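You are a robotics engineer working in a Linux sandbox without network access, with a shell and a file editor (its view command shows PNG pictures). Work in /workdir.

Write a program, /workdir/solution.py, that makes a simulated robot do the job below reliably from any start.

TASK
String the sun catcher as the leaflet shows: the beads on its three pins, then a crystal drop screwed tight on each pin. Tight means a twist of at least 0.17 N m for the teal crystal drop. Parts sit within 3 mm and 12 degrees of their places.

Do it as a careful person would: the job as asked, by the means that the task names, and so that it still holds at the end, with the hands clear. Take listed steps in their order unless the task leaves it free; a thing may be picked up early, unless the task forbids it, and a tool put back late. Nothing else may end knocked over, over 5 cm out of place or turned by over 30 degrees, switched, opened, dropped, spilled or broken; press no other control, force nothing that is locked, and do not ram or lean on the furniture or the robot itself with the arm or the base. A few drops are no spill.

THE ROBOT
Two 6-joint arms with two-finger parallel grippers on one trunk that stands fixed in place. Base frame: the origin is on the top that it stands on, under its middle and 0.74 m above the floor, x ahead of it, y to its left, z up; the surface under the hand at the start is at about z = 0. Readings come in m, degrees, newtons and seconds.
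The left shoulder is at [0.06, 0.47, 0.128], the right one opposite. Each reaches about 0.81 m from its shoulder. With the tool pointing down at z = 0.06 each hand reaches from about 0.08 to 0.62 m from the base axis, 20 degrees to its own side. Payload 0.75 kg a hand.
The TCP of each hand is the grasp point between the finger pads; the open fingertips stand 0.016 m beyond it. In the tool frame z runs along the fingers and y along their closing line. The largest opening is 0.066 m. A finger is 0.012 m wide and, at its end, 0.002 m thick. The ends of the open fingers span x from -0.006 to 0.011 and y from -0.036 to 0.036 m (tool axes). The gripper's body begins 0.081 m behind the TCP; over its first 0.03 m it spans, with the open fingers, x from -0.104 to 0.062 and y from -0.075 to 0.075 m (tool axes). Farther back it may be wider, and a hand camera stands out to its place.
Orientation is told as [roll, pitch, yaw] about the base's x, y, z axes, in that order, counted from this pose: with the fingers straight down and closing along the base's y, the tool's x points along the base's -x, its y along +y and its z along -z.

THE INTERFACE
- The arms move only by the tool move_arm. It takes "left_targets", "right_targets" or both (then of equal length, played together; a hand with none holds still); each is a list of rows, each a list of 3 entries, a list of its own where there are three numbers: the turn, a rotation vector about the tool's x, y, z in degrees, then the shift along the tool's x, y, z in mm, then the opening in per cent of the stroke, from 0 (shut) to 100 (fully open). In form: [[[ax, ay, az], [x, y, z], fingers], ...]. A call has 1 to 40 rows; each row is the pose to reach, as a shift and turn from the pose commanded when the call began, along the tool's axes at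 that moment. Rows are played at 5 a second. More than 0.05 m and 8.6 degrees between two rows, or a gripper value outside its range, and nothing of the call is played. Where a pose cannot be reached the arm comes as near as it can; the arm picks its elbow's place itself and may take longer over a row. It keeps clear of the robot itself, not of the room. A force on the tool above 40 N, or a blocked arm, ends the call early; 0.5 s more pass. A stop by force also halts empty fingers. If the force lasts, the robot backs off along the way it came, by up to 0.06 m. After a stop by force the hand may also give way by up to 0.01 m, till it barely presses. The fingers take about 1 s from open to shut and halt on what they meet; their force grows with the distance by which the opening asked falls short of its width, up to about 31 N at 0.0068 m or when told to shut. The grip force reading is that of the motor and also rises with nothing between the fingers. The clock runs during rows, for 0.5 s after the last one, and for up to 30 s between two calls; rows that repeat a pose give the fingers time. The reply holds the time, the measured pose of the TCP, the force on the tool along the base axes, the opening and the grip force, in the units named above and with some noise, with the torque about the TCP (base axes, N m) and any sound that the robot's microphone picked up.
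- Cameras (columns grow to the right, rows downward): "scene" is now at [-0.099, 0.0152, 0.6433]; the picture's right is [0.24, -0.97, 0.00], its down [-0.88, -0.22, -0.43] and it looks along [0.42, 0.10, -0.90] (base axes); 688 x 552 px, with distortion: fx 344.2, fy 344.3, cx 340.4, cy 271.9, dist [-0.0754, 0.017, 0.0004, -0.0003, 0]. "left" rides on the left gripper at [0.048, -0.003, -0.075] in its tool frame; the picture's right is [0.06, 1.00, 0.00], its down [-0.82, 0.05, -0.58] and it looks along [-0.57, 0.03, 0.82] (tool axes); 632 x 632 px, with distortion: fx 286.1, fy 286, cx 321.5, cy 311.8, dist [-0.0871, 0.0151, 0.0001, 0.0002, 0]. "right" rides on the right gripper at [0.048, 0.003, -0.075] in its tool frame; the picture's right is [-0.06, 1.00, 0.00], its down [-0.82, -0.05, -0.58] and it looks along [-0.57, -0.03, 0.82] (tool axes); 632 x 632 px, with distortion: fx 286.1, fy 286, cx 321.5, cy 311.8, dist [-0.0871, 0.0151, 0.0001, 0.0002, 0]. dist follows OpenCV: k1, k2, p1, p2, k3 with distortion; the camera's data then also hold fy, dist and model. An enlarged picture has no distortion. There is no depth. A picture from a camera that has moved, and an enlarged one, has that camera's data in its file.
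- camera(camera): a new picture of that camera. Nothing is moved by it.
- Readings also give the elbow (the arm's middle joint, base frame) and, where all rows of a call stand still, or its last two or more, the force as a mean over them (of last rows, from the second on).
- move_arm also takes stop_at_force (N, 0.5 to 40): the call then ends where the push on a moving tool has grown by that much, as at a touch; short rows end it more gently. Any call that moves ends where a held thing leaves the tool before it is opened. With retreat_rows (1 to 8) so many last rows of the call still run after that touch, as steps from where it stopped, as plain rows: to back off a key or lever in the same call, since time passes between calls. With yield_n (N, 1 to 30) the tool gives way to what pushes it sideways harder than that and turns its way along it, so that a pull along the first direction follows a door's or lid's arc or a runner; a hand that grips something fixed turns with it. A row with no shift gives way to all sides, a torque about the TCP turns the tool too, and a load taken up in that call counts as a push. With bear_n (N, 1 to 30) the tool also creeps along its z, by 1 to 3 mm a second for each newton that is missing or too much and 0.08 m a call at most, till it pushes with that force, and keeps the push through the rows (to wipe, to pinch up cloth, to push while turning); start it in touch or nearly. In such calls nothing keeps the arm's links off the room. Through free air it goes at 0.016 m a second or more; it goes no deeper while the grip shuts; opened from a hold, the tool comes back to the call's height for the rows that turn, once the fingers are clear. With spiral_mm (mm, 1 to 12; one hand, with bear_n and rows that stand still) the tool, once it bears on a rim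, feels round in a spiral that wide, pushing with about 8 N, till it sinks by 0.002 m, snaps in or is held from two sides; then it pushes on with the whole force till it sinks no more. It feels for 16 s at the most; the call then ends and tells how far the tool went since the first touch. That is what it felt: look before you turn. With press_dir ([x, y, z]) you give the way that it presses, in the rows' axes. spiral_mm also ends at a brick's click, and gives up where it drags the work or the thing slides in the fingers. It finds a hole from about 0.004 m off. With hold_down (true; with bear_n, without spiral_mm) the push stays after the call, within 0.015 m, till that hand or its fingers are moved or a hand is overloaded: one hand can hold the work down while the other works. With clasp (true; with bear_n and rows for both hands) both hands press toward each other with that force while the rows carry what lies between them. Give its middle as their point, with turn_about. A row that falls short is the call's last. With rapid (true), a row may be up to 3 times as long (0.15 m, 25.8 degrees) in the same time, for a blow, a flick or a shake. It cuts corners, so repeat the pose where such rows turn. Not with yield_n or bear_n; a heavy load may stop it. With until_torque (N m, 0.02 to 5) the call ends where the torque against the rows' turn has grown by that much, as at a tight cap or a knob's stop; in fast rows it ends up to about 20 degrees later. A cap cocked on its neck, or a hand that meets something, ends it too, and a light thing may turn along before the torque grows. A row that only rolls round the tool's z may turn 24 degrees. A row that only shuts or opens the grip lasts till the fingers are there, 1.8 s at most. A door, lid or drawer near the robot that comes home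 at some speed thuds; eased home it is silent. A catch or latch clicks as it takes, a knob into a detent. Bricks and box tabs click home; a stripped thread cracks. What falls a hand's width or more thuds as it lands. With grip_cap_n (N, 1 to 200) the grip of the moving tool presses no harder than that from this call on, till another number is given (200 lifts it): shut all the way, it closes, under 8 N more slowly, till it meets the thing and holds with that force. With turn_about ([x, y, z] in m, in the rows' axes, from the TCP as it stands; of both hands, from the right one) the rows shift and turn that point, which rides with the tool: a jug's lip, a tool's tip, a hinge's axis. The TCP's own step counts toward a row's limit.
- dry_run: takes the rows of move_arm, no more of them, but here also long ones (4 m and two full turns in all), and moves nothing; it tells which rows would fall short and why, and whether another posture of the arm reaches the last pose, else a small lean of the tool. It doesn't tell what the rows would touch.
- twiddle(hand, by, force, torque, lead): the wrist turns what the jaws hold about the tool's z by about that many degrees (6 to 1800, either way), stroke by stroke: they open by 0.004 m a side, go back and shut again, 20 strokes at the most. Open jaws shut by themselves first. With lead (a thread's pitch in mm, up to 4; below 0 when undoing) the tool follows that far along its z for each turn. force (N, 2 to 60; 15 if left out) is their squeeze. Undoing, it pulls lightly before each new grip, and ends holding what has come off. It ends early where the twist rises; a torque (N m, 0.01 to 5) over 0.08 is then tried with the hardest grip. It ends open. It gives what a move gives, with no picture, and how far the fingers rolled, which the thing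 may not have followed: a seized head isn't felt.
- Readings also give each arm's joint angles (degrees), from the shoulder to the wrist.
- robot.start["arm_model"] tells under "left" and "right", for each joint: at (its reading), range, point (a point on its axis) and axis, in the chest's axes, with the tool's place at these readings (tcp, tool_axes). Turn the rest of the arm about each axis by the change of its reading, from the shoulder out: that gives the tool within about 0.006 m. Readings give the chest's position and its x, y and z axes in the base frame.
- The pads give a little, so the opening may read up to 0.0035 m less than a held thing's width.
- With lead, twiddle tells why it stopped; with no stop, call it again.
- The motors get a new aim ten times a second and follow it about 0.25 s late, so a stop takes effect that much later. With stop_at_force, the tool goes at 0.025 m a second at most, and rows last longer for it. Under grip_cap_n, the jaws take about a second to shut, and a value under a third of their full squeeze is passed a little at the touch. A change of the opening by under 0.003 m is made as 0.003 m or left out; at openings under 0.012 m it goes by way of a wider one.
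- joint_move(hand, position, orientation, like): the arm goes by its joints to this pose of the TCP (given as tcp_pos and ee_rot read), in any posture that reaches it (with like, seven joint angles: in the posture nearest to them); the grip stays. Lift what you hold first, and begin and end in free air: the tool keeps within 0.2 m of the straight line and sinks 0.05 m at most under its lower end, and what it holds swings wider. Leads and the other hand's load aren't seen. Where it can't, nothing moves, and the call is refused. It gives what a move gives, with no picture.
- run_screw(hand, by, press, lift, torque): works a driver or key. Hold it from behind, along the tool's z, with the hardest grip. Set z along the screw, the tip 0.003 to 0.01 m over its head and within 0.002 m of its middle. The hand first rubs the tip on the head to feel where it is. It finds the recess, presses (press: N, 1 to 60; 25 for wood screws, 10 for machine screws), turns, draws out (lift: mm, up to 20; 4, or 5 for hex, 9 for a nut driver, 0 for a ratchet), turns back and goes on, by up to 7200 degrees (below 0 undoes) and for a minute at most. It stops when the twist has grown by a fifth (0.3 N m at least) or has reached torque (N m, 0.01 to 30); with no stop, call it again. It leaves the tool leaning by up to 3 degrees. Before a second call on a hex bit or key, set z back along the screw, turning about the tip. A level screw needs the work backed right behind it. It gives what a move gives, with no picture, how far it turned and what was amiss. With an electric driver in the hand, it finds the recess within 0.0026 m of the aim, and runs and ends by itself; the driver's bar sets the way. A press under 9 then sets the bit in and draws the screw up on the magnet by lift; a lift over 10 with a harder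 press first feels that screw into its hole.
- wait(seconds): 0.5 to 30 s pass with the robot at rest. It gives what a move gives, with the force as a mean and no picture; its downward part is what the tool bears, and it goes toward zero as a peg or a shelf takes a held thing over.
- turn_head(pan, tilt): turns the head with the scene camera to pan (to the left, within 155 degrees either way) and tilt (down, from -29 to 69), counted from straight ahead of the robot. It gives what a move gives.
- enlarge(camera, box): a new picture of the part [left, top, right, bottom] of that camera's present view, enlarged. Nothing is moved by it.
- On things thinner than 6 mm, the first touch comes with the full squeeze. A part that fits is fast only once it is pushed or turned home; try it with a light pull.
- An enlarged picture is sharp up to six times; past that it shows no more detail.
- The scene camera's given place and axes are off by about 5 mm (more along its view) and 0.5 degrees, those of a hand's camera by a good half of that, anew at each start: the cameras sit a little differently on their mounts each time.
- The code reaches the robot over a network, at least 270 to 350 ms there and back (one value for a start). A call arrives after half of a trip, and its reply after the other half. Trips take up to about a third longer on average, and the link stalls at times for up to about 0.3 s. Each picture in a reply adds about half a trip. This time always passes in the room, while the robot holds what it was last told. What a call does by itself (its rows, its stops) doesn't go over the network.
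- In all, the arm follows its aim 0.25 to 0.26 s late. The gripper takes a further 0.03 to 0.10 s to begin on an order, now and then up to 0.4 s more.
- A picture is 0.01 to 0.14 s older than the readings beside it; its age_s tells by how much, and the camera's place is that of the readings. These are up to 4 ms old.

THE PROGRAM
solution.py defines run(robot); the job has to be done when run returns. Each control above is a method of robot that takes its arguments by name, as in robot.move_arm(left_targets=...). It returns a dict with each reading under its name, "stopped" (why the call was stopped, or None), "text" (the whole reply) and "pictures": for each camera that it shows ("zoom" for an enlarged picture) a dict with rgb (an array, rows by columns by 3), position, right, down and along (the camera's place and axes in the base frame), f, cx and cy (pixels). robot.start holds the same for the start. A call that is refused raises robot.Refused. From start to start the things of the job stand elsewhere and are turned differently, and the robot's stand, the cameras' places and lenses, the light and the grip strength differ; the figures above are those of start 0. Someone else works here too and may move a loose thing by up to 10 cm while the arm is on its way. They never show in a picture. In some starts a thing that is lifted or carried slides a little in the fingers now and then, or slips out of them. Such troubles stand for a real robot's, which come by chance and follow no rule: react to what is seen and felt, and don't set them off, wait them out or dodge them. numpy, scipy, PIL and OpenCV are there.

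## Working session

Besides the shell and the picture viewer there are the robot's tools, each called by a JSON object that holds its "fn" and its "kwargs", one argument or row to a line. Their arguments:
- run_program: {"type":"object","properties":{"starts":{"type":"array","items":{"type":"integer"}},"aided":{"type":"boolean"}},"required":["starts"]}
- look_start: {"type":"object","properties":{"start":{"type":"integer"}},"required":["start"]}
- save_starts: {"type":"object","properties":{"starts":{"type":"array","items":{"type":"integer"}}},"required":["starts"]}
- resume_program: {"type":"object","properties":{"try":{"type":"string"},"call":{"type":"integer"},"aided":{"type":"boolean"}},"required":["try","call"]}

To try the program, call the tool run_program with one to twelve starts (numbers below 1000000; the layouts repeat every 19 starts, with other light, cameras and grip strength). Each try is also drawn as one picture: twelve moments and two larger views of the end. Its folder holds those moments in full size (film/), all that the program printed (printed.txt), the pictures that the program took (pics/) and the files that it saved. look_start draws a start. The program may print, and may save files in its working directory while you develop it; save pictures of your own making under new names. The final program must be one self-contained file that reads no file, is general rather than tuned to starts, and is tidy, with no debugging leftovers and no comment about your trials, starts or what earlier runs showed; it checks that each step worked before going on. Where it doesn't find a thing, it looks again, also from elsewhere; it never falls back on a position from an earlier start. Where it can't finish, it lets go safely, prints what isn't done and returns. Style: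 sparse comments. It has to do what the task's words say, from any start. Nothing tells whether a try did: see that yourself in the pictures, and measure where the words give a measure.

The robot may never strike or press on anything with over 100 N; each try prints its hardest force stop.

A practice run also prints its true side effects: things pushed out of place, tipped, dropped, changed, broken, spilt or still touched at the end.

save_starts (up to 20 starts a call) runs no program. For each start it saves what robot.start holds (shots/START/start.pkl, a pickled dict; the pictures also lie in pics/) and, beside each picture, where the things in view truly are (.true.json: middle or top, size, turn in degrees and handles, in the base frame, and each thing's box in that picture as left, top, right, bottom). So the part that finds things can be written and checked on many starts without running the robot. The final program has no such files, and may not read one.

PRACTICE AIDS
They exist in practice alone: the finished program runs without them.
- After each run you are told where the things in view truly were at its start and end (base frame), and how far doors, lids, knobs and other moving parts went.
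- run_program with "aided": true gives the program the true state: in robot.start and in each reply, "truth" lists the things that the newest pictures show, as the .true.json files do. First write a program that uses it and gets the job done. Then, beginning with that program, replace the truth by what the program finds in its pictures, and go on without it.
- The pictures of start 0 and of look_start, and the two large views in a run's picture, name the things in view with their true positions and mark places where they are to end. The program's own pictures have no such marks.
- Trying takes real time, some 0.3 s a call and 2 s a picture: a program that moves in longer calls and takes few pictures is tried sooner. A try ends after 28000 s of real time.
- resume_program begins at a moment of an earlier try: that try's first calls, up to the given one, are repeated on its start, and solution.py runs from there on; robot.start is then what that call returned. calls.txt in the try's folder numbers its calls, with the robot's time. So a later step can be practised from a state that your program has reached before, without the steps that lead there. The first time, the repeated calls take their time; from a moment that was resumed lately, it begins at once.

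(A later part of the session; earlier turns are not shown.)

```bash
cd /workdir && cat src/i_job.py
```

```text
# ---------------------------------------------------------------- the job

HOVER = 36.0
STEEPEST = 49 * DEG
WOUND = 155 * DEG
# A drop runs freely down its thread for at least this far, and must bear before the second.
FREE_RUN, LONGEST_RUN = 5.2 * 360 * DEG, 10 * 360 * DEG
# Twists in N m beyond the idle wrist's: first felt, tight with a margin for the reading, aimed at.
FELT, TIGHT, FIRM = 0.1, 0.19, 0.26


def grip_choices(kind, pose):
    """Tool orientations for gripping a part that lies at pose, with the opening and a cost for each."""
    leans = np.array([-46, -42, -34, -22, -10, 0, 10, 17, 24, 34, 44, 48]) * DEG
    if min(tilt_of(pose), np.pi - tilt_of(pose)) < 12 * DEG:
        yaw, lean = grid(np.arange(24) * 15 * DEG, leans)
        skew = 0 * yaw
    else:
        # Where the fingers cannot get square across a lying part, they take it askew or by its ends.
        side, skew, lean = grid([0, np.pi], np.array([0, 90, -15, 15, -30, 30, -42, 42]) * DEG, leans)
        yaw = np.arctan2(pose[1, 2], pose[0, 2]) + side + skew
    endwise = skew > 60 * DEG
    cost = np.abs(lean) / (10 * DEG) + np.where(endwise, 16, np.abs(skew) / DEG)
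    return pointing_down(yaw, lean), np.where(endwise, 2 * kind.half, kind.width) + 16, cost


def grip_poses(kind, pose, rotations):
    """Tool poses with the part's middle between the fingertips, and which of them stay off the table."""
    height, slope = kind.resting(pose[:3, :3]), rotations[:, 2, 0]
    ahead, least = (0, 7) if kind is DROP and tilt_of(pose) < 15 * DEG else (2, 10.5)
    # A leaning hand takes a low part nearer to the fingers' lower edge.
    ahead = ahead - slope * max(0, 9 - height)
    lowest = height + (rotations[:, 2] @ FINGER[:2].T).min(1) - slope * ahead
    depth = np.maximum(least, (2 - np.abs(slope) - lowest) / -rotations[:, 2, 2])
    grip = np.c_[ahead, 0 * depth, depth]
    return frame(rotations, pose[:3, 3] - (rotations @ grip[..., None])[..., 0]), depth < 14.5


def levelled(up, yaws):
    """Tool orientations that bring this direction of the tool upright."""
    return turn(np.outer(yaws, UP)) @ swing(DOWNWARD @ up, UP) @ DOWNWARD


def stops_left(arm, kind, axis):
    """How often a part must be put down again if its axis lies like this in the tool's frame."""
    if kind is not DROP:
        axis = axis * np.where(axis[..., 2:] > 0, -1, 1)
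    slant = np.arccos(np.clip(-axis[..., 2], -1, 1))
    usable = slant < 5 * DEG if kind is DROP else (slant < 26 * DEG) & (axis[..., 0] < 0.2)
    return np.where(usable & (arm.side == "left"), 0, np.where(slant < STEEPEST, 1, 2))


def repeat_cost(postures, tried):
    return 6 * sum(np.abs(postures - other).max(1) < 20 * DEG for other in tried)


def sits_well(arm):
    centred = arm.kind is not DROP or length(arm.held[:2, 3]) < 2
    return centred and stops_left(arm, arm.kind, arm.held[:3, 2]) == 0


class Job(Bench):
    STOP_COST = 12

    def __init__(self, robot):
        super().__init__(robot)
        self.head_poses = cycle([(5, 60), (20, 66), (-10, 55)])
        # Whether the last bead was seen to go on its pin.
        self.threaded = False
        self.troubled = False
        # Postures from which the held part could not be put down.
        self.awkward = []
        # How far each drop was turned, what the wrist bore while drops ran down, the finished pins.
        self.turned, self.twists, self.tight = [0, 0, 0], [], set()

    # -- picking up and putting down

    def grasps(self, arm, thing, pose):
        """Ways to grip a part that lies at pose: the tool's poses, postures to look from, openings and costs."""
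        kind, balls = KINDS[thing.name], self.room.balls(thing)
        rotations, openings, cost = grip_choices(kind, pose)
        poses, clear = grip_poses(kind, pose, rotations)
        cost += self.rate(arm, poses, openings, balls)[1]
        looks, more = self.rate(arm, backed(poses, HOVER), openings, balls)
        cost += more / 2 + np.abs(looks[:, 5] - arm.joints[5]) / (120 * DEG) + 3 * (arm is self.right)
        cost += self.STOP_COST * stops_left(arm, kind, pose[:3, 2] @ rotations)
        return poses, looks, openings, np.where(clear, cost + repeat_cost(looks, thing.tried), np.inf)

    def best_grasp(self, thing, arms):
        pose = frame(None, [*thing.place[:2], KINDS[thing.name].half]) if thing.pose is None else thing.pose
        options = [(arm, *grip) for arm in arms for grip in zip(*self.grasps(arm, thing, pose)) if grip[-1] < np.inf]
        for arm, pose, look, opening, _ in sorted(options, key=lambda option: option[-1]):
            self.make_room(arm)
            if arm.admits([look, arm.solve(pose, look)[0]], opening):
                log("plan", thing.name, thing.place, arm.side, _, opening, look / DEG, "t", arm.time)  #D
                return arm, pose, look, opening
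        thing.misses += 1
        raise Trouble(f"there is no way to get at a {thing.name} part")

    def pick(self, thing):
        """Takes the thing up and returns the arm that holds it."""
        kind, looker = KINDS[thing.name], None
        for looks in range(6):
            # The hands see a part a little differently, so one that was left to the right hand stays with it.
            arm, pose, look, opening = self.best_grasp(thing, [looker] if looker is self.right else self.arms)
            off = gap(arm.tool(look), arm.tool())
            if looker is arm and (looks > 2 or length(off[:3]) < 12 and length(off[3:]) < 25 * DEG):
                break
            if arm not in self.calibrated:
                self.calibrate(arm)
                continue
            arm.opening = opening
            thing.tried.append(look)
            self.travel(arm, look)
            if not self.inspect(arm, thing):
                thing.misses += 1
                raise Trouble(f"a {kind.name} part is not where it was seen")
            thing.tried.pop()
            looker = arm
        else:
            thing.misses += 1
            raise Trouble(f"no grip on a {kind.name} part suits")
        thing.tried.append(look)
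        arm.opening, point = opening, carry(inverse(pose), thing.place)
        if length(off[3:]) > 25 * DEG:
            self.travel(arm, look)
        arm.go(backed(pose, 14))
        arm.settle(backed(pose, 12), point, 1.5, 3, 3)
        try:
            arm.go(backed(pose, 3))
            arm.settle(pose, point, 1.2, 0.9, 5)
        except Trouble:
            # Beside its own body the robot may halt the hand a little short, which does for a grip.
            log(" short", carry(arm.tool(), point) - thing.place)  #D
            if length(carry(arm.tool(), point) - thing.place) > 4:
                raise
        if kind is DROP and tilt_of(thing.pose) < 15 * DEG:
            # An upright drop has to sit on the wrist's axis, so it gets a last look from close by.
            seen = self.sight_part(arm, kind, thing.pose)
            shift = 0 if seen is None else (seen - thing.pose)[:3, 3] * [1, 1, 0]
            pose, thing.pose = shifted(pose, shift), shifted(thing.pose, shift)
            arm.settle(pose, point, 0.7, 0.9, 4)
        held = inverse(arm.tool()) @ thing.pose
        log(" take", held[:3, 3], "t", arm.time)  #D
        held[1, 3] = 0
        arm.grip(0)
        self.room.things.remove(thing)
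        arm.kind, arm.held, arm.rested = kind, held, arm.tool()[2, :3]
        arm.go(backed(pose, HOVER))
        self.sight_held(arm)
        return arm

    def put_down(self, arm):
        """Puts the held part on a free spot where the left hand can take it well, upright if may be."""
        kind, balls, opening = arm.kind, self.room.balls(), max(arm.width, arm.kind.width) + 16
        upright = angle(arm.held[:3, 2], -UP) < STEEPEST + 4 * DEG
        x, y = grid(np.arange(100, 420, 30.0), np.arange(-60, 360, 30.0))
        spots = np.c_[x, y, 0 * x + 10]
        room = (length(spots[:, None] - balls[:, :3]) - balls[:, 3]).min(1)
        detour = length(spots - arm.tool()[:3, 3]) / 150 + np.maximum(length(spots - self.left.shoulder) - 450, 0) / 60
        spot_cost = np.where(room > 28, detour + np.maximum(60 - room, 0) / 10, np.inf)
        spot, yaw = grid(np.argsort(spot_cost)[:70], np.arange(12) * 30 * DEG)

        def placed(spots, yaws):
            axis = arm.held[:3, 2]
            rotations = levelled(axis if upright else unit(arm.rested - axis * (axis @ arm.rested)), yaws)
            height = kind.resting(rotations[0] @ arm.held[:3, :3])
            return frame(rotations, spots * [1, 1, 0] + height * UP - rotations @ arm.held[:3, 3])

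        poses = placed(spots[spot], yaw)
        cost = spot_cost[spot] + self.rate(arm, poses, opening, balls)[1]
        hovers, more = self.rate(arm, backed(poses, HOVER), opening, balls)
        cost += more + np.abs(hovers - arm.joints).sum(1) / (200 * DEG) + repeat_cost(hovers, self.awkward)
        order = np.argsort(cost)[:min(80, np.isfinite(cost).sum())]
        if not len(order):
            raise Trouble(f"there is no place to put the {kind.name} part")
        # If no spot allows a good next grip, the loop ends on the handiest one.
        for best in [*order, order[0]]:
            thing = Thing(kind.name, spots[spot[best]], poses[best] @ arm.held)
            if self.grasps(self.left, thing, thing.pose)[-1].min() < (3 if upright else self.STOP_COST + 6.5):
                break
        log("put", kind.name, upright, thing.place, cost[best], hovers[best] / DEG)  #D
        self.awkward.append(hovers[best])
        self.travel(arm, hovers[best])
        with suppress(Trouble):
            self.sight_held(arm)
        pose = placed(thing.place[None], yaw[best:best + 1])[0]
        if not arm.holds() or length(gap(pose, poses[best])[3:]) > 10 * DEG:
            raise Trouble(f"the {kind.name} part has shifted in the fingers")
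        arm.go(backed(pose, 6))
        arm.settle(shifted(pose, 4 * UP), arm.held[:3, 3], 3, 1.5, 3)
        arm.go(shifted(pose, -1.5 * UP), 2, free=False)
        thing.pose = arm.tool() @ arm.held
        thing.place = thing.pose[:3, 3]
        log(" down", thing.place, arm.tool()[:3, 3] - pose[:3, 3], tilt_of(thing.pose) / DEG, arm.force)  #D
        # Barely open at first, so that a part that would roll comes to rest between the fingers.
        self.let_go(arm, arm.width + 5)
        self.room.things.append(thing)
        arm.grip(opening)
        arm.go(backed(pose, HOVER))
        return thing

    def let_go(self, arm, opening):
        arm.kind = arm.held = None
        self.awkward = []
        arm.grip(opening)

    def choose(self, kind):
        if not self.room.loose(kind):
            self.search(kind)
        things = self.room.loose(kind) or self.room.loose(kind, near=False)
        if not things:
            raise Trouble(f"no {kind.name} part is in sight")
        middle = (self.room.stand[:3, 3] + self.left.shoulder) / 2
        return min(things, key=lambda thing: length(thing.place - middle) + 100 * (thing.misses + len(thing.tried)))

    def fetch(self, kind):
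        """Gets a part into the left hand in a grip that suits the pins."""
        thing = self.choose(kind)
        for _ in range(5):
            arm = self.pick(thing)
            if sits_well(arm):
                return
            tried, thing = thing.tried, self.put_down(arm)
            thing.tried = tried
        raise Trouble(f"the {kind.name} part does not come to sit well in the hand")

    # -- at the pins

    def mouth(self):
        """The held part's lower opening, in the tool's frame."""
        return carry(self.left.held, -self.left.kind.half * UP)

    def over(self, tip, yaws, height):
        rotations = levelled(self.left.held[:3, 2], np.atleast_1d(yaws))
        poses = frame(rotations, tip + height * UP - rotations @ self.mouth())
        return poses if np.ndim(yaws) else poses[0]

    def approach(self, pin):
        """Carries the part over the pin, turned so that the camera sees the stand, and returns that yaw."""
        arm, tip = self.left, carry(self.room.stand, TIPS[pin])
        yaws, balls = np.arange(-18, 18) * 10 * DEG, self.room.balls(pin=pin)
        joints, cost = self.rate(arm, self.over(tip, yaws, 18), arm.width, balls)
        cost += self.rate(arm, self.over(tip, yaws, -22), arm.kind.width + 12, balls)[1]
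        cost += np.abs(yaws - (55 if pin == 1 else -55) * DEG) / (30 * DEG)
        log("approach", pin, yaws[cost.argmin()] / DEG, cost.min(), "t", arm.time)  #D
        if cost.min() == np.inf:
            raise Trouble("the pin is out of reach")
        self.travel(arm, joints[cost.argmin()])
        return yaws[cost.argmin()]

    def line_up(self, pin, yaw):
        """Brings the part's opening just over the pin's tip, and returns where that tip is."""
        arm = self.left
        self.sight_held(arm)
        for height, rise in ((16, 2), (28, 3), (40, 8)):
            arm.settle(self.over(carry(self.room.stand, TIPS[pin]), yaw, height), self.mouth(), 2, 3, 2)
            stand = self.sight_stand(arm, 2, 0.5 * DEG, rise)
            if stand is not None:
                break
        else:
            raise Trouble("the stand is not made out")
        tip = carry(stand, TIPS[pin])
        log(" tip", tip, tip - carry(self.room.stand, TIPS[pin]))  #D
        arm.go(self.over(tip, yaw, 5))
        self.sight_held(arm)
        outward = (tip - arm.shoulder) * [1, 1, 0]
        drift = 4 * (tip - arm.shoulder)[2] * outward / length(outward) ** 2
        arm.settle(self.over(tip - drift, yaw, 3.2), self.mouth(), 0.45, 1.5)
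        log(" settled", carry(arm.tool(), self.mouth()) - tip, "t", arm.time, arm.force)  #D
        return tip

    def off_tip(self, tip):
        """How far the part's opening is beside the pin, and how far over its tip."""
        off = carry(self.left.tool(), self.mouth()) - tip
        log(" off", off, self.left.force)  #D
        return length(off[:2]), off[2]

    def enter(self, pin, yaw):
        """Lowers the held part onto the pin's tip, and returns where that tip is."""
        arm = self.left
        push, least = (6, 2.2) if arm.kind is DROP else (7, 3.5)
        for _ in range(4):
            tip = self.line_up(pin, yaw)
            if arm.kind is DROP and not sits_well(arm):
                raise Trouble("the drop has shifted in the fingers")
            arm.dip(self.off_tip(tip)[1] + push)
            self.sight_held(arm)
            beside, above = self.off_tip(tip)
            if beside < 3 and above < -least:
                return tip
            arm.lift(16 - above)
        raise Trouble(f"the {arm.kind.name} part does not go on its pin")

    def set_on(self, pin, kind):
        """Fetches a part and sets it on the pin. Returns the tool's pose at the tip, None if the part slipped there."""
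        self.fetch(kind)
        yaw = self.approach(pin)
        try:
            at_tip = self.over(self.enter(pin, yaw), yaw, 0)
        except Trouble:
            if self.left.holds():
                self.withdraw(pin)
                raise
            at_tip = None
        self.room.strung[pin].append(kind)
        return at_tip

    def withdraw(self, pin):
        """Lifts the hand straight up from the pin."""
        arm = self.left
        rise = TIPS[pin, 2] + (62 if DROP in self.room.strung[pin] else 38) - arm.tool()[2, 3]
        if rise > 0:
            arm.lift(rise)

    def release(self, pin):
        self.let_go(self.left, self.room.strung[pin][-1].width + 12)
        self.withdraw(pin)

    def look_round(self, pin):
        """Looks for the top part on the pin from other sides; its pose or None."""
        seat = self.room.top(pin)[:3, 3]
        for yaw in np.array([0, 180, -90]) * DEG:
            rotations = pointing_down(yaw, np.array([20, 10, 0]) * DEG)
            poses = frame(rotations, seat - rotations[:, :, 2] * (TIPS[pin, 2] + 65 - seat[2]))
            joints, cost = self.rate(self.left, poses, self.left.opening, self.room.balls())
            if cost.min() < np.inf:
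                self.travel(self.left, joints[cost.argmin()])
                pose = self.sight_top(pin)
                if pose is not None:
                    return pose
        return None

    def strayed(self, kind):
        """Whether more such parts lie on the table than are still needed."""
        self.survey()
        needed = sum(whole.count(kind) - strung.count(kind) for whole, strung in zip(STRINGS, self.room.strung))
        return len(self.room.loose(kind)) > needed

    def string(self, pin, count):
        """Makes sure that the pin holds the first count beads of its string."""
        strung, kind = self.room.strung[pin], STRINGS[pin][count - 1]
        if len(strung) < count:
            at_tip = self.set_on(pin, kind)
            self.threaded = at_tip is not None
            try:
                if self.threaded:
                    room = TIPS[pin, 2] - self.room.top(pin)[2, 3] + kind.half - 3
                    self.left.go(shifted(at_tip, -min(22 if pin else 50, room) * UP), 6, free=False)
            finally:
                self.release(pin)
            if self.sight_top(pin) is not None:
                return
        if self.look_round(pin) is None and (not self.threaded or self.strayed(kind)):
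            strung.pop()
            raise Trouble(f"the {kind.name} bead is not on its pin")

    # -- the drops

    def grip_drop(self, expected):
        """Centres the open fingers on the drop that sits on the pin, and shuts them."""
        arm, drop = self.left, self.sight_part(self.left, DROP, expected)
        if drop is None:
            raise Trouble("the drop is not made out on its pin")
        rotation = arm.tool()[:3, :3]
        arm.settle(frame(swing(rotation[:, 2], -UP) @ rotation, drop[:3, 3] + 7 * UP), 7 * UP, 0.6, 1.2)
        arm.kind, arm.held = DROP, inverse(arm.tool()) @ drop
        arm.grip(0)

    def regrip(self):
        arm = self.left
        drop = frame(None, carry(arm.tool(), arm.held[:3, 3]))
        self.let_go(arm, DROP.width + 12)
        arm.roll(arm.joints[5] - WOUND)
        self.grip_drop(drop)

    def return_to_drop(self, pin):
        arm = self.left
        self.let_go(arm, DROP.width + 12)
        drop = self.look_round(pin)
        if drop is None:
            self.room.strung[pin].pop()
            self.turned[pin] = 0
            raise Trouble("the drop is not on its pin")
        poses = frame(pointing_down(np.arange(12) * 30 * DEG), drop[:3, 3] + 7 * UP)
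        joints, cost = self.rate(arm, shifted(poses, 45 * UP), arm.opening, self.room.balls(pin=pin))
        best = (cost - joints[:, 5]).argmin()
        if cost[best] == np.inf:
            raise Trouble("the drop is out of reach")
        self.travel(arm, joints[best])
        arm.settle(shifted(poses[best], 45 * UP), 7 * UP, 1.5, 3, 3)
        arm.go(poses[best])
        return drop

    def run_down(self, pin):
        """Turns the drop down its thread, stroke by stroke, until the wrist feels it bear."""
        arm, step = self.left, 22 * DEG
        while self.turned[pin] < LONGEST_RUN:
            if arm.joints[5] < step - WOUND:
                self.regrip()
            by = np.clip(FREE_RUN - self.turned[pin], step, arm.joints[5] + WOUND)
            self.turned[pin] += by
            try:
                self.twists.append(arm.roll(by, until_torque=FIRM) if by > 2 * step else arm.roll(by))
            except Trouble:
                log(" roll stop", arm.text[-200:])  #D
                return
            print("%.0f:%.2f" % (self.turned[pin] / DEG, self.twists[-1]), end=" ")  #D
            if self.twists[-1] > np.median(self.twists) + FELT:
                return
        raise Trouble("the drop does not come to bear")

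    def tighten(self):
        """Twists the drop in short bites until it is firm, or proves loose. Returns the twist reached."""
        idle, reached = np.median(self.twists or 0), 0
        for _ in range(4):
            self.regrip()
            twists = [0, 0]
            for _ in range(7):
                twists.append(self.left.roll(5 * DEG) - idle)
                print("%.2f" % twists[-1], end=" ")  #D
                reached = max(reached, np.mean(twists[-3:]))
                if reached > FIRM:
                    return reached
            if reached < FELT:
                break
        return reached

    def screw(self, pin):
        """Makes sure that the pin has its drop, and that this is tight."""
        if pin in self.tight:
            return
        if DROP in self.room.strung[pin]:
            drop = self.return_to_drop(pin)
        else:
            drop = None if self.set_on(pin, DROP) is not None else self.room.top(pin)
        try:
            if drop is not None:
                self.let_go(self.left, DROP.width + 12)
                self.grip_drop(drop)
            twist = 0
            while twist < FELT:
                self.run_down(pin)
                twist = self.tighten()
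            log("\nTWIST pin", pin, twist, "idle", np.median(self.twists), "t", self.left.time)  #D
            self.let_go(self.left, DROP.width + 12); self.sight_top(pin)  #D
            if twist < TIGHT:
                raise Trouble(f"the drop took a twist of only {twist:.2f} N m")
            print(f"The {PIN_NAMES[pin]} drop took a twist of {twist:.2f} N m.")
            self.tight.add(pin)
        finally:
            self.release(pin)
        self.survey()

    # -- the whole

    def prepare(self):
        pan, tilt = next(self.head_poses)
        self.robot.turn_head(pan=pan, tilt=tilt)
        self.survey()
        self.calibrate(self.left)
        self.room.things = []
        self.survey()

    def empty_hands(self):
        for arm in self.arms:
            if arm.holds():
                self.put_down(arm)
            elif arm.kind or arm.width < arm.opening - 3:
                self.let_go(arm, 36)

    def persist(self, step, *arguments):
        """Does a step and tells whether it worked; after any trouble it empties the hands, looks and tries anew."""
        for _ in range(12):
            try:
                if self.troubled and self.calibrated:
                    self.empty_hands()
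                    self.survey()
                step(*arguments)
                self.troubled = False
                return True
            except Exception as trouble:
                self.troubled = True
                print(f"Trouble: {trouble}.")
                trace(trouble)  #D
        return False

    def stand_back(self):
        self.empty_hands()
        for arm in self.arms:
            self.park(arm)

    def undone(self):
        lines = []
        for pin, name in enumerate(PIN_NAMES):
            missing = [kind.name + " bead" for kind in STRINGS[pin][len(self.room.strung[pin]):]]
            missing += [] if pin in self.tight else ["tight drop"]
            if missing:
                lines.append(f"Not done: the {name} pin lacks its {', '.join(missing)}.")
        return lines


def run(robot):
    job = Job(robot)
    beads = [(pin, n + 1) for pin, string in enumerate(STRINGS) for n in range(len(string))]
    if job.persist(job.prepare) and all(job.persist(job.string, pin, count) for pin, count in beads):
        # The middle drop goes on last: it would be in the way of the hand turning over a side pin.
        for pin in (1, 2, 0):
            job.persist(job.screw, pin)
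    if not job.persist(job.stand_back):
        print("Not done: the hands are not clear.")
    print("\n".join(job.undone()) or "The sun catcher is strung and its drops are tight.")
```

```bash
cd /workdir && cat src/d_arm.py src/e_plan.py
```

```text
# ---------------------------------------------------------------- the arms

class Trouble(Exception):
    """A step did not work out."""


class Bump(Trouble):
    """The arm met something."""


class Arm:
    """One arm with its camera. Joint angles are the motors' readings; tool() is the true pose."""

    STROKE = 66.0
    DOUBT = np.r_[np.array([1, 1, 1, 4, 4, 5]) * DEG, np.full(4, 0.7 * DEG), np.full(3, 3.0), np.full(3, 0.4 * DEG)]
    CHOICES = np.array([[(n >> j) & 1 for j in range(6)] for n in range(1, 64)], bool)

    def __init__(self, robot, side):
        self.robot, self.side = robot, side
        self.sign = 1 if side == "left" else -1
        model, chest = robot.start["arm_model"][side], 1000 * np.array(robot.start["chest position"])
        real = np.ptp(model["range"], axis=1) > 0
        self.home = np.array(model["at"])[real] * DEG
        self.limits = (np.array(model["range"])[real] + [4, -4]) * DEG
        # A straight elbow or wrist is kept away from.
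        self.limits[[2, 4], 0] = 25 * DEG, 7 * DEG
        self.axes = unit(np.array(model["axis"])[real])
        self.pivots = 1000 * np.array(model["point"])[real] + chest
        self.shoulder = self.pivots[1]
        self.screws = np.zeros((6, 4, 4))
        self.screws[:, :3, :3] = np.cross(np.eye(3), self.axes[:, None])
        self.screws[:, :3, 3] = np.cross(self.pivots, self.axes)
        self.tcp = frame(squared(np.array(model["tool_axes"]).T), 1000 * np.array(model["tcp"]) + chest)
        self.lens = View(robot.start["pictures"][side])
        self.told_mount = frame((inverse(self.tcp) @ self.lens.told)[:3, :3], [47.55, -2.85 * self.sign, -75.17])
        self.picture_offset = gap(self.lens.told, self.tcp @ self.told_mount)[:3]
        # Joint offsets, joint give under load, and the camera's seat.
        self.errors = np.zeros(16)
        # For each joint: how far its command rests from it, and the half width of its friction band.
        self.drag = np.array([[0, 0.35], [0, 0.5], [0, 0.5], [0, 0.3], [0, 0.22], [0, 0.42]]) * DEG
        self.drag_doubt = np.tile(np.diag([0.6, 0.15]) ** 2, (6, 1, 1)) * DEG ** 2
        self.joints, self.aim, self.opening = self.home, self.home, self.STROKE
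        # What the hand holds, its pose, and which way was up when it lay, in the tool's frame.
        self.kind, self.held, self.rested = None, None, -UP
        self.note(robot.start)

    def chain(self, joints):
        """The tool's pose, its rates by joint, and the joints' places, for exact joint angles."""
        joints = np.asarray(joints)
        pose = np.broadcast_to(np.eye(4), joints.shape[:-1] + (4, 4))
        axes, pivots = [], []
        for j, screw in enumerate(self.screws):
            axes.append(pose[..., :3, :3] @ self.axes[j])
            pivots.append(carry(pose, self.pivots[j]))
            a = (joints[..., j] - self.home[j])[..., None, None]
            pose = pose @ (np.eye(4) + np.sin(a) * screw + (1 - np.cos(a)) * screw @ screw)
        pose, axes, pivots = pose @ self.tcp, np.stack(axes, -2), np.stack(pivots, -2)
        rates = np.concatenate([np.cross(axes, pose[..., None, :3, 3] - pivots), axes], -1)
        return pose, np.swapaxes(rates, -1, -2), pivots

    def links(self, joints, errors=None):
        errors = self.errors if errors is None else errors
        true = joints + errors[:6]
        true[..., 1:5] += errors[6:10] * self.chain(joints)[1][..., 2, 1:5] / 400
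        return self.chain(true)

    def tool(self, joints=None):
        return self.links(self.joints if joints is None else joints)[0]

    def mount(self, errors=None):
        return nudged(self.told_mount, (self.errors if errors is None else errors)[10:])

    def camera(self, joints, errors=None):
        return self.links(joints, errors)[0] @ self.mount(errors)

    def converge(self, poses, joints, model):
        for _ in range(30):
            reached, rates, _ = model(joints)
            scale = np.array([1, 1, 1, 200, 200, 200])
            miss, rates = gap(poses, reached) * scale, rates * scale[:, None]
            if np.abs(miss).max() < 1e-3:
                break
            across = np.swapaxes(rates, -1, -2)
            step = np.linalg.solve(across @ rates + 4 * np.eye(6), across @ miss[..., None])[..., 0]
            joints = joints + step / np.maximum(1, np.abs(step).max(-1, keepdims=True) / 0.5)
        return joints, length(miss) < 0.1

    def solve(self, poses, seed=None):
        """Joint angles that truly give these poses, and whether they are in reach."""
        if seed is None:
            wrist = carry(poses, [0, 0, -200]) - self.shoulder
            seed = np.broadcast_to([0, 0, 1.4, 0, 1.4, 0], wrist.shape[:-1] + (6,)).copy()
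            seed[..., 0] = np.arctan2(wrist[..., 1], wrist[..., 0]) * self.axes[0, 2]
            plain, rates, _ = self.chain(seed)
            seed[..., 5] = (gap(poses, plain)[..., 3:] * rates[..., 3:, 5]).sum(-1)
        joints, found = self.converge(poses, seed, self.links)
        joints = (joints + np.pi) % (2 * np.pi) - np.pi
        return joints, found & (self.leeway(joints) > np.minimum(0, self.leeway(self.joints) - 0.5 * DEG)).all(-1)

    def leeway(self, joints):
        """How far each joint is from its nearer limit."""
        return np.minimum(joints - self.limits[:, 0], self.limits[:, 1] - joints)

    def note(self, reply):
        rotation = Rotation.from_euler("xyz", reply[self.side + "_ee_rot"], degrees=True).as_matrix()
        pose = frame(rotation @ DOWNWARD, 1000 * np.array(reply[self.side + "_tcp_pos"]))
        seed = np.delete(reply[self.side + "_joint angles"], 2) * DEG
        self.joints = self.converge(pose, seed, self.chain)[0]
        self.width = 1000 * reply[self.side + "_width"]
        self.force = np.array(reply[self.side + "_ft_force"])  #D
        self.twist = reply[self.side + "_moment"][2]
        self.time, self.text = reply["time_s"], reply["text"]  #D

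    def look(self, centre=None, radius=None):
        """A picture of the hand's camera, enlarged round a ball in its frame if one is given."""
        view = take_picture(self.robot, self.side, self.lens, centre, radius)
        pose = shifted(view.told, -self.picture_offset) @ inverse(self.told_mount)
        self.joints = view.joints = self.converge(pose, self.joints, self.chain)[0]
        return view

    def rows(self, aims, opening):
        steps = gap(self.chain(aims)[0], self.chain(aims[:1])[0])
        steps = steps.reshape(-1, 2, 3) @ self.chain(aims[0])[0][:3, :3]
        for before, spin in zip(steps[:, 1], steps[1:, 1]):
            if length(spin - before) > np.pi:
                spin -= 2 * np.pi * unit(spin)
        return [[(spin / DEG).tolist(), shift.tolist(), 100 * opening / self.STROKE] for shift, spin in steps[1:]]

    def reaches(self, path, opening, skipped=0):
        """Whether the robot itself allows these postures in turn, the first few skipped."""
        some = path[np.unique(np.linspace(0, len(path) - 1, 36).round().astype(int))] + self.drag[:, 0]
        rows = self.rows(np.vstack([self.aim, some]), opening)
        try:
            text = self.robot.dry_run(**{self.side + "_targets": rows})["text"]
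        except self.robot.Refused:
            return True
        if "fall short" not in text:
            return True
        log("dry", text[:130])  #D
        listed = re.findall(r"\d+", text.split("fall short")[1].split("(")[0])
        return bool(listed) and len(listed) < 6 and int(listed[-1]) <= skipped

    def admits(self, postures, opening):
        """Whether the robot allows these postures, also with the elbow folded a little more."""
        lead = np.linspace(self.joints, postures[0], 4)[1:-1]
        return self.reaches(np.vstack([lead, postures, np.add(postures, np.eye(6)[2] * DEG)]), opening, len(lead))

    def send(self, rows, aim, **options):
        reply = self.robot.move_arm(**{self.side + "_targets": rows}, **options)
        self.aim = aim
        self.note(reply)
        if reply["stopped"] or "short" in reply["text"] or "out of reach" in reply["text"]:
            self.aim = self.joints + self.drag[:, 0]
            self.drag_doubt[:, 0, 0] += (0.5 * DEG) ** 2
            why = reply["stopped"] or "out of reach"
            log("STOP", reply["text"][-420:], self.tool()[:3, 3], self.joints / DEG, aim / DEG)  #D
            raise (Bump if "force" in why else Trouble)(f"the {self.side} arm was stopped: {why}")

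    def command(self, aims, retreat=True):
        """Aims the motors at these joint angles in turn; after a bump it goes a little way back."""
        aims = np.vstack([self.aim, aims])
        poses = self.chain(aims)[0]
        steps = gap(poses[1:], poses[:-1])
        parts = np.maximum(length(steps[:, :3]) / 45, length(steps[:, 3:]) / (8.2 * DEG)).astype(int) + 1
        aims = np.vstack([aims[0]] + [np.linspace(a, b, n + 1)[1:] for a, b, n in zip(aims, aims[1:], parts)])
        for first in range(0, len(aims) - 1, 40):
            some = aims[first:first + 41]
            try:
                self.send(self.rows(some, self.opening), some[-1])
            except Bump:
                if retreat:
                    reached = first + length(some - self.aim).argmin()
                    self.command(aims[:max(reached, 1)][:-4:-1], False)
                raise

    def roll(self, by, **options):
        """Turns the wrist alone, clockwise as seen from behind, and returns the torque that it then bears."""
        count = int(abs(by) / (23 * DEG)) + 1
        # A short turn is read at once, before the pads creep; a long one first comes to rest.
        turns = by / DEG * np.minimum(np.arange(1, count + (3 if count > 1 else 1)) / count, 1)
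        rows = [[[0, 0, spin], [0, 0, 0], 100 * self.opening / self.STROKE] for spin in turns.tolist()]
        self.send(rows, self.aim - by * np.eye(6)[5], **options)
        return self.twist

    def play(self, path, free=True):
        """Goes through these joint angles, each led by its friction. In free air it learns that friction."""
        path, before = np.atleast_2d(path), self.joints
        steps = np.diff(np.vstack([before, path]), axis=0)
        way = np.clip(steps / (0.03 * DEG), -1, 1)
        aims = path + self.drag[:, 0] + way * self.drag[:, 1]
        self.command(np.vstack([aims, aims[-1], path[-1] + self.drag[:, 0]]))
        far = length((path[-1] - before) * [0.5, 1, 1, 0.5, 0.5, 0.1])
        self.drag_doubt += np.diag([0.012 * far + 0.03 * DEG, 0.003 * far + 0.005 * DEG]) ** 2
        if free:
            effect = np.stack([np.ones(6), way[-1]], 1)
            noise = 0.08 * DEG + 0.04 * np.minimum(np.abs(steps[-1]), 3 * DEG)
            shared = (self.drag_doubt @ effect[..., None])[..., 0]
            gain = shared / ((shared * effect).sum(1) + noise ** 2)[:, None]
            self.drag += gain * np.clip(path[-1] - self.joints, -1.5 * DEG, 1.5 * DEG)[:, None]
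            self.drag[:, 1] = np.clip(self.drag[:, 1], 0.05 * DEG, 1.5 * DEG)
            self.drag_doubt -= gain[..., None] * shared[:, None]

    def line(self, start, goal, stride, sweep=7 * DEG):
        """Joint angles along a straight way between two postures; None if it leaves the reach."""
        ends = self.tool(np.array([start, goal]))[:, :3, 3]
        turning = np.abs(goal - start).max()
        count = int(max(length(ends[1] - ends[0]) / stride, turning / sweep)) + 1
        share = np.linspace(0, 1, count + 1)[1:, None]
        seeds = start + share * (goal - start)
        path, found = self.solve(frame(self.tool(seeds)[:, :3, :3], ends[0] + share * (ends[1] - ends[0])), seeds)
        return path if found.all() else None

    def go(self, pose, stride=15, free=True):
        goal, found = self.solve(pose, self.joints)
        path = self.line(self.joints, goal, stride) if found else None
        if path is None:
            raise Trouble(f"a pose is out of the {self.side} arm's reach")
        self.play(path, free)

    def settle(self, pose, point, sideways, height, tries=7):
        """Brings a point of the tool to where pose puts it, by the joints that add the least scatter."""
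        weights = 1 / np.array([sideways, sideways, height, 2.5 * DEG, 2.5 * DEG, 5 * DEG])
        spot = frame(None, point)
        for _ in range(tries):
            tool, rates, _ = self.links(self.joints)
            miss = gap(pose @ spot, tool @ spot) * weights
            if length(miss[:2]) < 1 and abs(miss[2]) < 1 and length(miss[3:]) < 1:
                return
            rates[:3] += np.cross(rates[3:].T, tool[:3, :3] @ point).T
            rates = rates * weights[:, None] * self.CHOICES[:, None]
            steps = np.linalg.pinv(rates) @ miss
            left = miss - (rates @ steps[..., None])[..., 0]
            cost = (left ** 2).sum(1) + (rates ** 2).sum((1, 2)) * (0.1 * DEG) ** 2 + 0.01 * self.CHOICES.sum(1)
            self.play(self.joints + steps[cost.argmin()])

    def lift(self, height):
        self.go(shifted(self.tool(), height * UP))

    def dip(self, depth):
        """Sinks by the shoulder alone, so that friction holds the other joints still."""
        lever = self.links(self.joints)[1][2, 1]
        self.play(self.joints - np.outer(np.linspace(0, depth / lever, 5)[1:], np.eye(6)[1]), free=False)

    def holds(self):
        return self.kind is not None and self.width > self.kind.width - 7

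    def load(self):
        return None if self.kind is None else np.r_[self.held[:3, 3], self.kind.bulk]

    def grip(self, opening):
        self.opening = float(np.clip(opening, 0, self.STROKE))
        self.command([self.aim] * 2)


def take_picture(robot, camera, lens, centre=None, radius=None):
    if centre is None:
        return View(robot.camera(camera=camera)["pictures"][camera])
    corners = lens.project(centre + radius * unit(block([-1, -1, -1], [1, 1, 1]) * [1, 1, 0.3]))
    size = np.clip(1.35 * np.ptp(corners, axis=0).max() / lens.size[1], 1 / 6, 1) * lens.size
    low = np.clip(corners.mean(0) - size / 2, 0, lens.size - size)
    box = [int(n) for n in np.r_[low, low + size]]
    return View(robot.enlarge(camera=camera, box=box)["pictures"]["zoom"])


# ---------------------------------------------------------------- finding things on the table

# Name: hue (degrees), the hue's leeway, least saturation, greatest saturation, lightness range.
COLOURS = {"red": (8, 24, 0.4, 9, -2, 0.3), "orange": (-58, 16, 0.62, 9, -1.2, 0.3),
           "gold": (-77, 13, 0.22, 0.95, -1.2, 0.6), "green": (-153, 16, 0.55, 9, -2, 0.2),
           "teal": (172, 16, 0.18, 0.8, -0.5, 0.5), "blue": (120, 16, 0.4, 9, -2, 0.3),
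           "purple": (72, 25, 0.35, 9, -2, 0.3), "white": (0, 180, 0, 0.12, 0.11, 2),
           "black": (0, 180, 0, 0.25, -4, -0.7), "plate": (-163, 35, 0.11, 0.55, -1.6, -0.14)}


class Flat:
    """A picture laid flat on the table, with colours relative to the bare top."""

    CELL, CORNER, SHAPE, HEIGHT = 1.25, np.array([-90.0, -700.0]), (620, 1080), 8.0

    def __init__(self, view, camera):
        self.eye = camera[:3, 3]
        seen = carry(inverse(camera), self.place(np.stack(np.indices(self.SHAPE), -1)))
        pixels = view.project(seen)
        self.shown = view.shows(pixels) & (seen[..., 2] > 0.5 * length(seen))
        rgb = cv2.GaussianBlur(sample(view.rgb, pixels), (0, 0), 0.8)
        grey = self.shown & (rgb.min(2) > 75) & (rgb.min(2) > 0.7 * rgb.max(2))
        usual = np.median(rgb[grey], axis=0) if grey.any() else np.full(3, 150)
        top = cv2.medianBlur(np.where(grey[..., None], rgb, usual).astype(np.uint8), 61)
        self.brightness = np.log(rgb.mean(2, dtype=np.float32) + 8)
        self.edginess = cv2.dilate(np.hypot(*np.gradient(self.brightness)) / self.CELL, np.ones((4, 4)))
        logs = np.log((rgb + np.float32(8)) / (top + np.float32(8)))
        self.light = logs.mean(2)
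        self.colour = (logs[..., 0] - logs[..., 1]) + 1j * (logs[..., 2] - logs[..., 1])

    def place(self, cells):
        flat = self.CORNER + self.CELL * np.asarray(cells)
        return np.concatenate([flat, np.full_like(flat[..., :1], self.HEIGHT)], -1)

    def covered(self, place, screens, margin=0):
        return any(screen.hides(self.eye, place[None], margin)[0] for screen in screens)

    def patches(self, name, closing=4):
        hue, leeway, pale, rich, dark, bright = COLOURS[name]
        strength = np.abs(self.colour)
        mask = (self.shown & (strength >= pale) & (strength < rich) & (self.light > dark) & (self.light < bright)
                & ((self.colour * np.exp(-1j * hue * DEG)).real >= strength * np.cos(leeway * DEG)))
        mask = cv2.morphologyEx(mask.astype(np.uint8), cv2.MORPH_OPEN, np.ones((closing // 4,) * 2))
        mask = cv2.morphologyEx(mask, cv2.MORPH_CLOSE, np.ones((closing, closing)))
        for outline in cv2.findContours(mask, cv2.RETR_EXTERNAL, cv2.CHAIN_APPROX_SIMPLE)[0]:
            hull = cv2.convexHull(outline)[:, 0, ::-1]
            yield np.ascontiguousarray(hull), cv2.contourArea(outline) * self.CELL ** 2

    def edged(self, hull):
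        """Whether a patch has an edge all round, which a patch of sunlight lacks."""
        rim = cv2.polylines(np.zeros(self.SHAPE, np.uint8), [hull[:, ::-1].copy()], True, 1)
        return np.percentile(self.edginess[rim > 0], 15) > 0.025

    def spots(self, screens):
        """The small things in view as (colour, place), leaving out what the screens cover."""
        found = []
        for name in ("teal", "red", "orange", "green", "blue", "purple", "gold", "white", "black"):
            for hull, area in self.patches(name):
                if area < 35:
                    continue
                moments = cv2.moments(hull)
                place = self.place([moments["m10"] / moments["m00"], moments["m01"] / moments["m00"]])
                stretch = length(self.eye - place) / self.eye[2]
                narrow, wide = np.sort(cv2.minAreaRect(hull)[1]) * self.CELL
                if not (moments["m00"] * self.CELL ** 2 > 75 * stretch and 8 < narrow < 32 and wide < 38 * stretch):
                    continue
                # A gold patch beside a drop is its collar.
                apart = {"teal": 27} if name == "gold" else {}
                if any(length(place - other) < apart.get(kind, 14) for kind, other in found):
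                    continue
                if not self.covered(place, screens) and (name != "white" or self.edged(hull)):
                    found.append((name, place))
        return found

    def jars(self, screens):
        """Where coloured things stand that are too broad to be parts."""
        mask = (self.shown & (np.abs(self.colour) > 0.22) & (self.light > -1)).astype(np.uint8)
        mask = cv2.morphologyEx(mask, cv2.MORPH_CLOSE, np.ones((9, 9)))
        mask = cv2.morphologyEx(mask, cv2.MORPH_OPEN, cv2.getStructuringElement(cv2.MORPH_ELLIPSE, (23, 23)))
        found = []
        for outline in cv2.findContours(mask, cv2.RETR_EXTERNAL, cv2.CHAIN_APPROX_NONE)[0]:
            places = self.place(outline[:, 0, ::-1])
            front = places[length(places - self.eye).argmin()]
            if cv2.contourArea(outline) < 6000 and not self.covered(places.mean(0), screens):
                found.append(front + 35 * unit((front - self.eye) * [1, 1, 0]))
        return found

    def plates(self):
        """Poses of the dark green slabs that could be the stand's plate, the nearest to the eye first."""
        found = []
        for hull, area in self.patches("plate", 13):
            centre, size, spin = cv2.minAreaRect(hull)
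            narrow, wide = np.sort(size) * self.CELL
            if area > 2500 and 130 < wide < 210 and 50 < narrow < 115:
                yaw = (spin + (90 if size[0] > size[1] else 0) + 90) % 180 - 90
                found.append(frame(turn(UP * yaw * DEG), self.place(centre) * [1, 1, 0]))
        return sorted(found, key=lambda pose: length(pose[:3, 3] - self.eye))

    def sheets(self, beyond):
        """The two ends of the foot of each standing leaflet: a long, straight step from top to paper."""
        feet = []
        cells = np.stack(np.indices((self.SHAPE[0] // 2, self.SHAPE[1] // 2)), -1) * 2.0
        evidence = []
        for slope in np.linspace(-0.36, 0.36, 49):
            sheared = cells + slope * (cells[..., 1:] - self.SHAPE[1] / 2) * [1, 0]
            bright = sample(self.brightness, sheared[..., ::-1])
            shown = sample(self.shown.astype(np.float32), sheared[..., ::-1]) > 0.9
            paper, top = np.roll(bright, -1, 0), np.maximum(np.roll(bright, 1, 0), np.roll(bright, 5, 0))
            good = shown & (self.place(sheared)[..., 0] > beyond) & (sheared[..., 0] < self.SHAPE[0] - 4)
            good &= np.minimum(paper, top) > np.median(bright[shown]) - 0.7
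            evidence.append((sheared, np.where(good, np.clip(3 * (paper - top) - 0.17, -0.17, 0.1), -0.05)))
        for _ in range(2):
            best = (4.0, None)
            for sheared, step in evidence:
                total = np.cumsum(step, 1)
                gain = total - np.minimum.accumulate(total, 1)
                row, last = np.unravel_index(gain.argmax(), gain.shape)
                if gain[row, last] > best[0]:
                    best = gain[row, last], sheared[row, [total[row, :last].argmin(), last]]
            if best[1] is None:
                break
            ends = self.place(best[1])
            feet.append(ends + (ends - self.eye) * self.HEIGHT / (self.eye[2] - self.HEIGHT))
            for _, step in evidence:
                step[:, max(int(best[1][0, 1] / 2) - 10, 0):int(best[1][1, 1] / 2) + 10] = -1
        return feet
```

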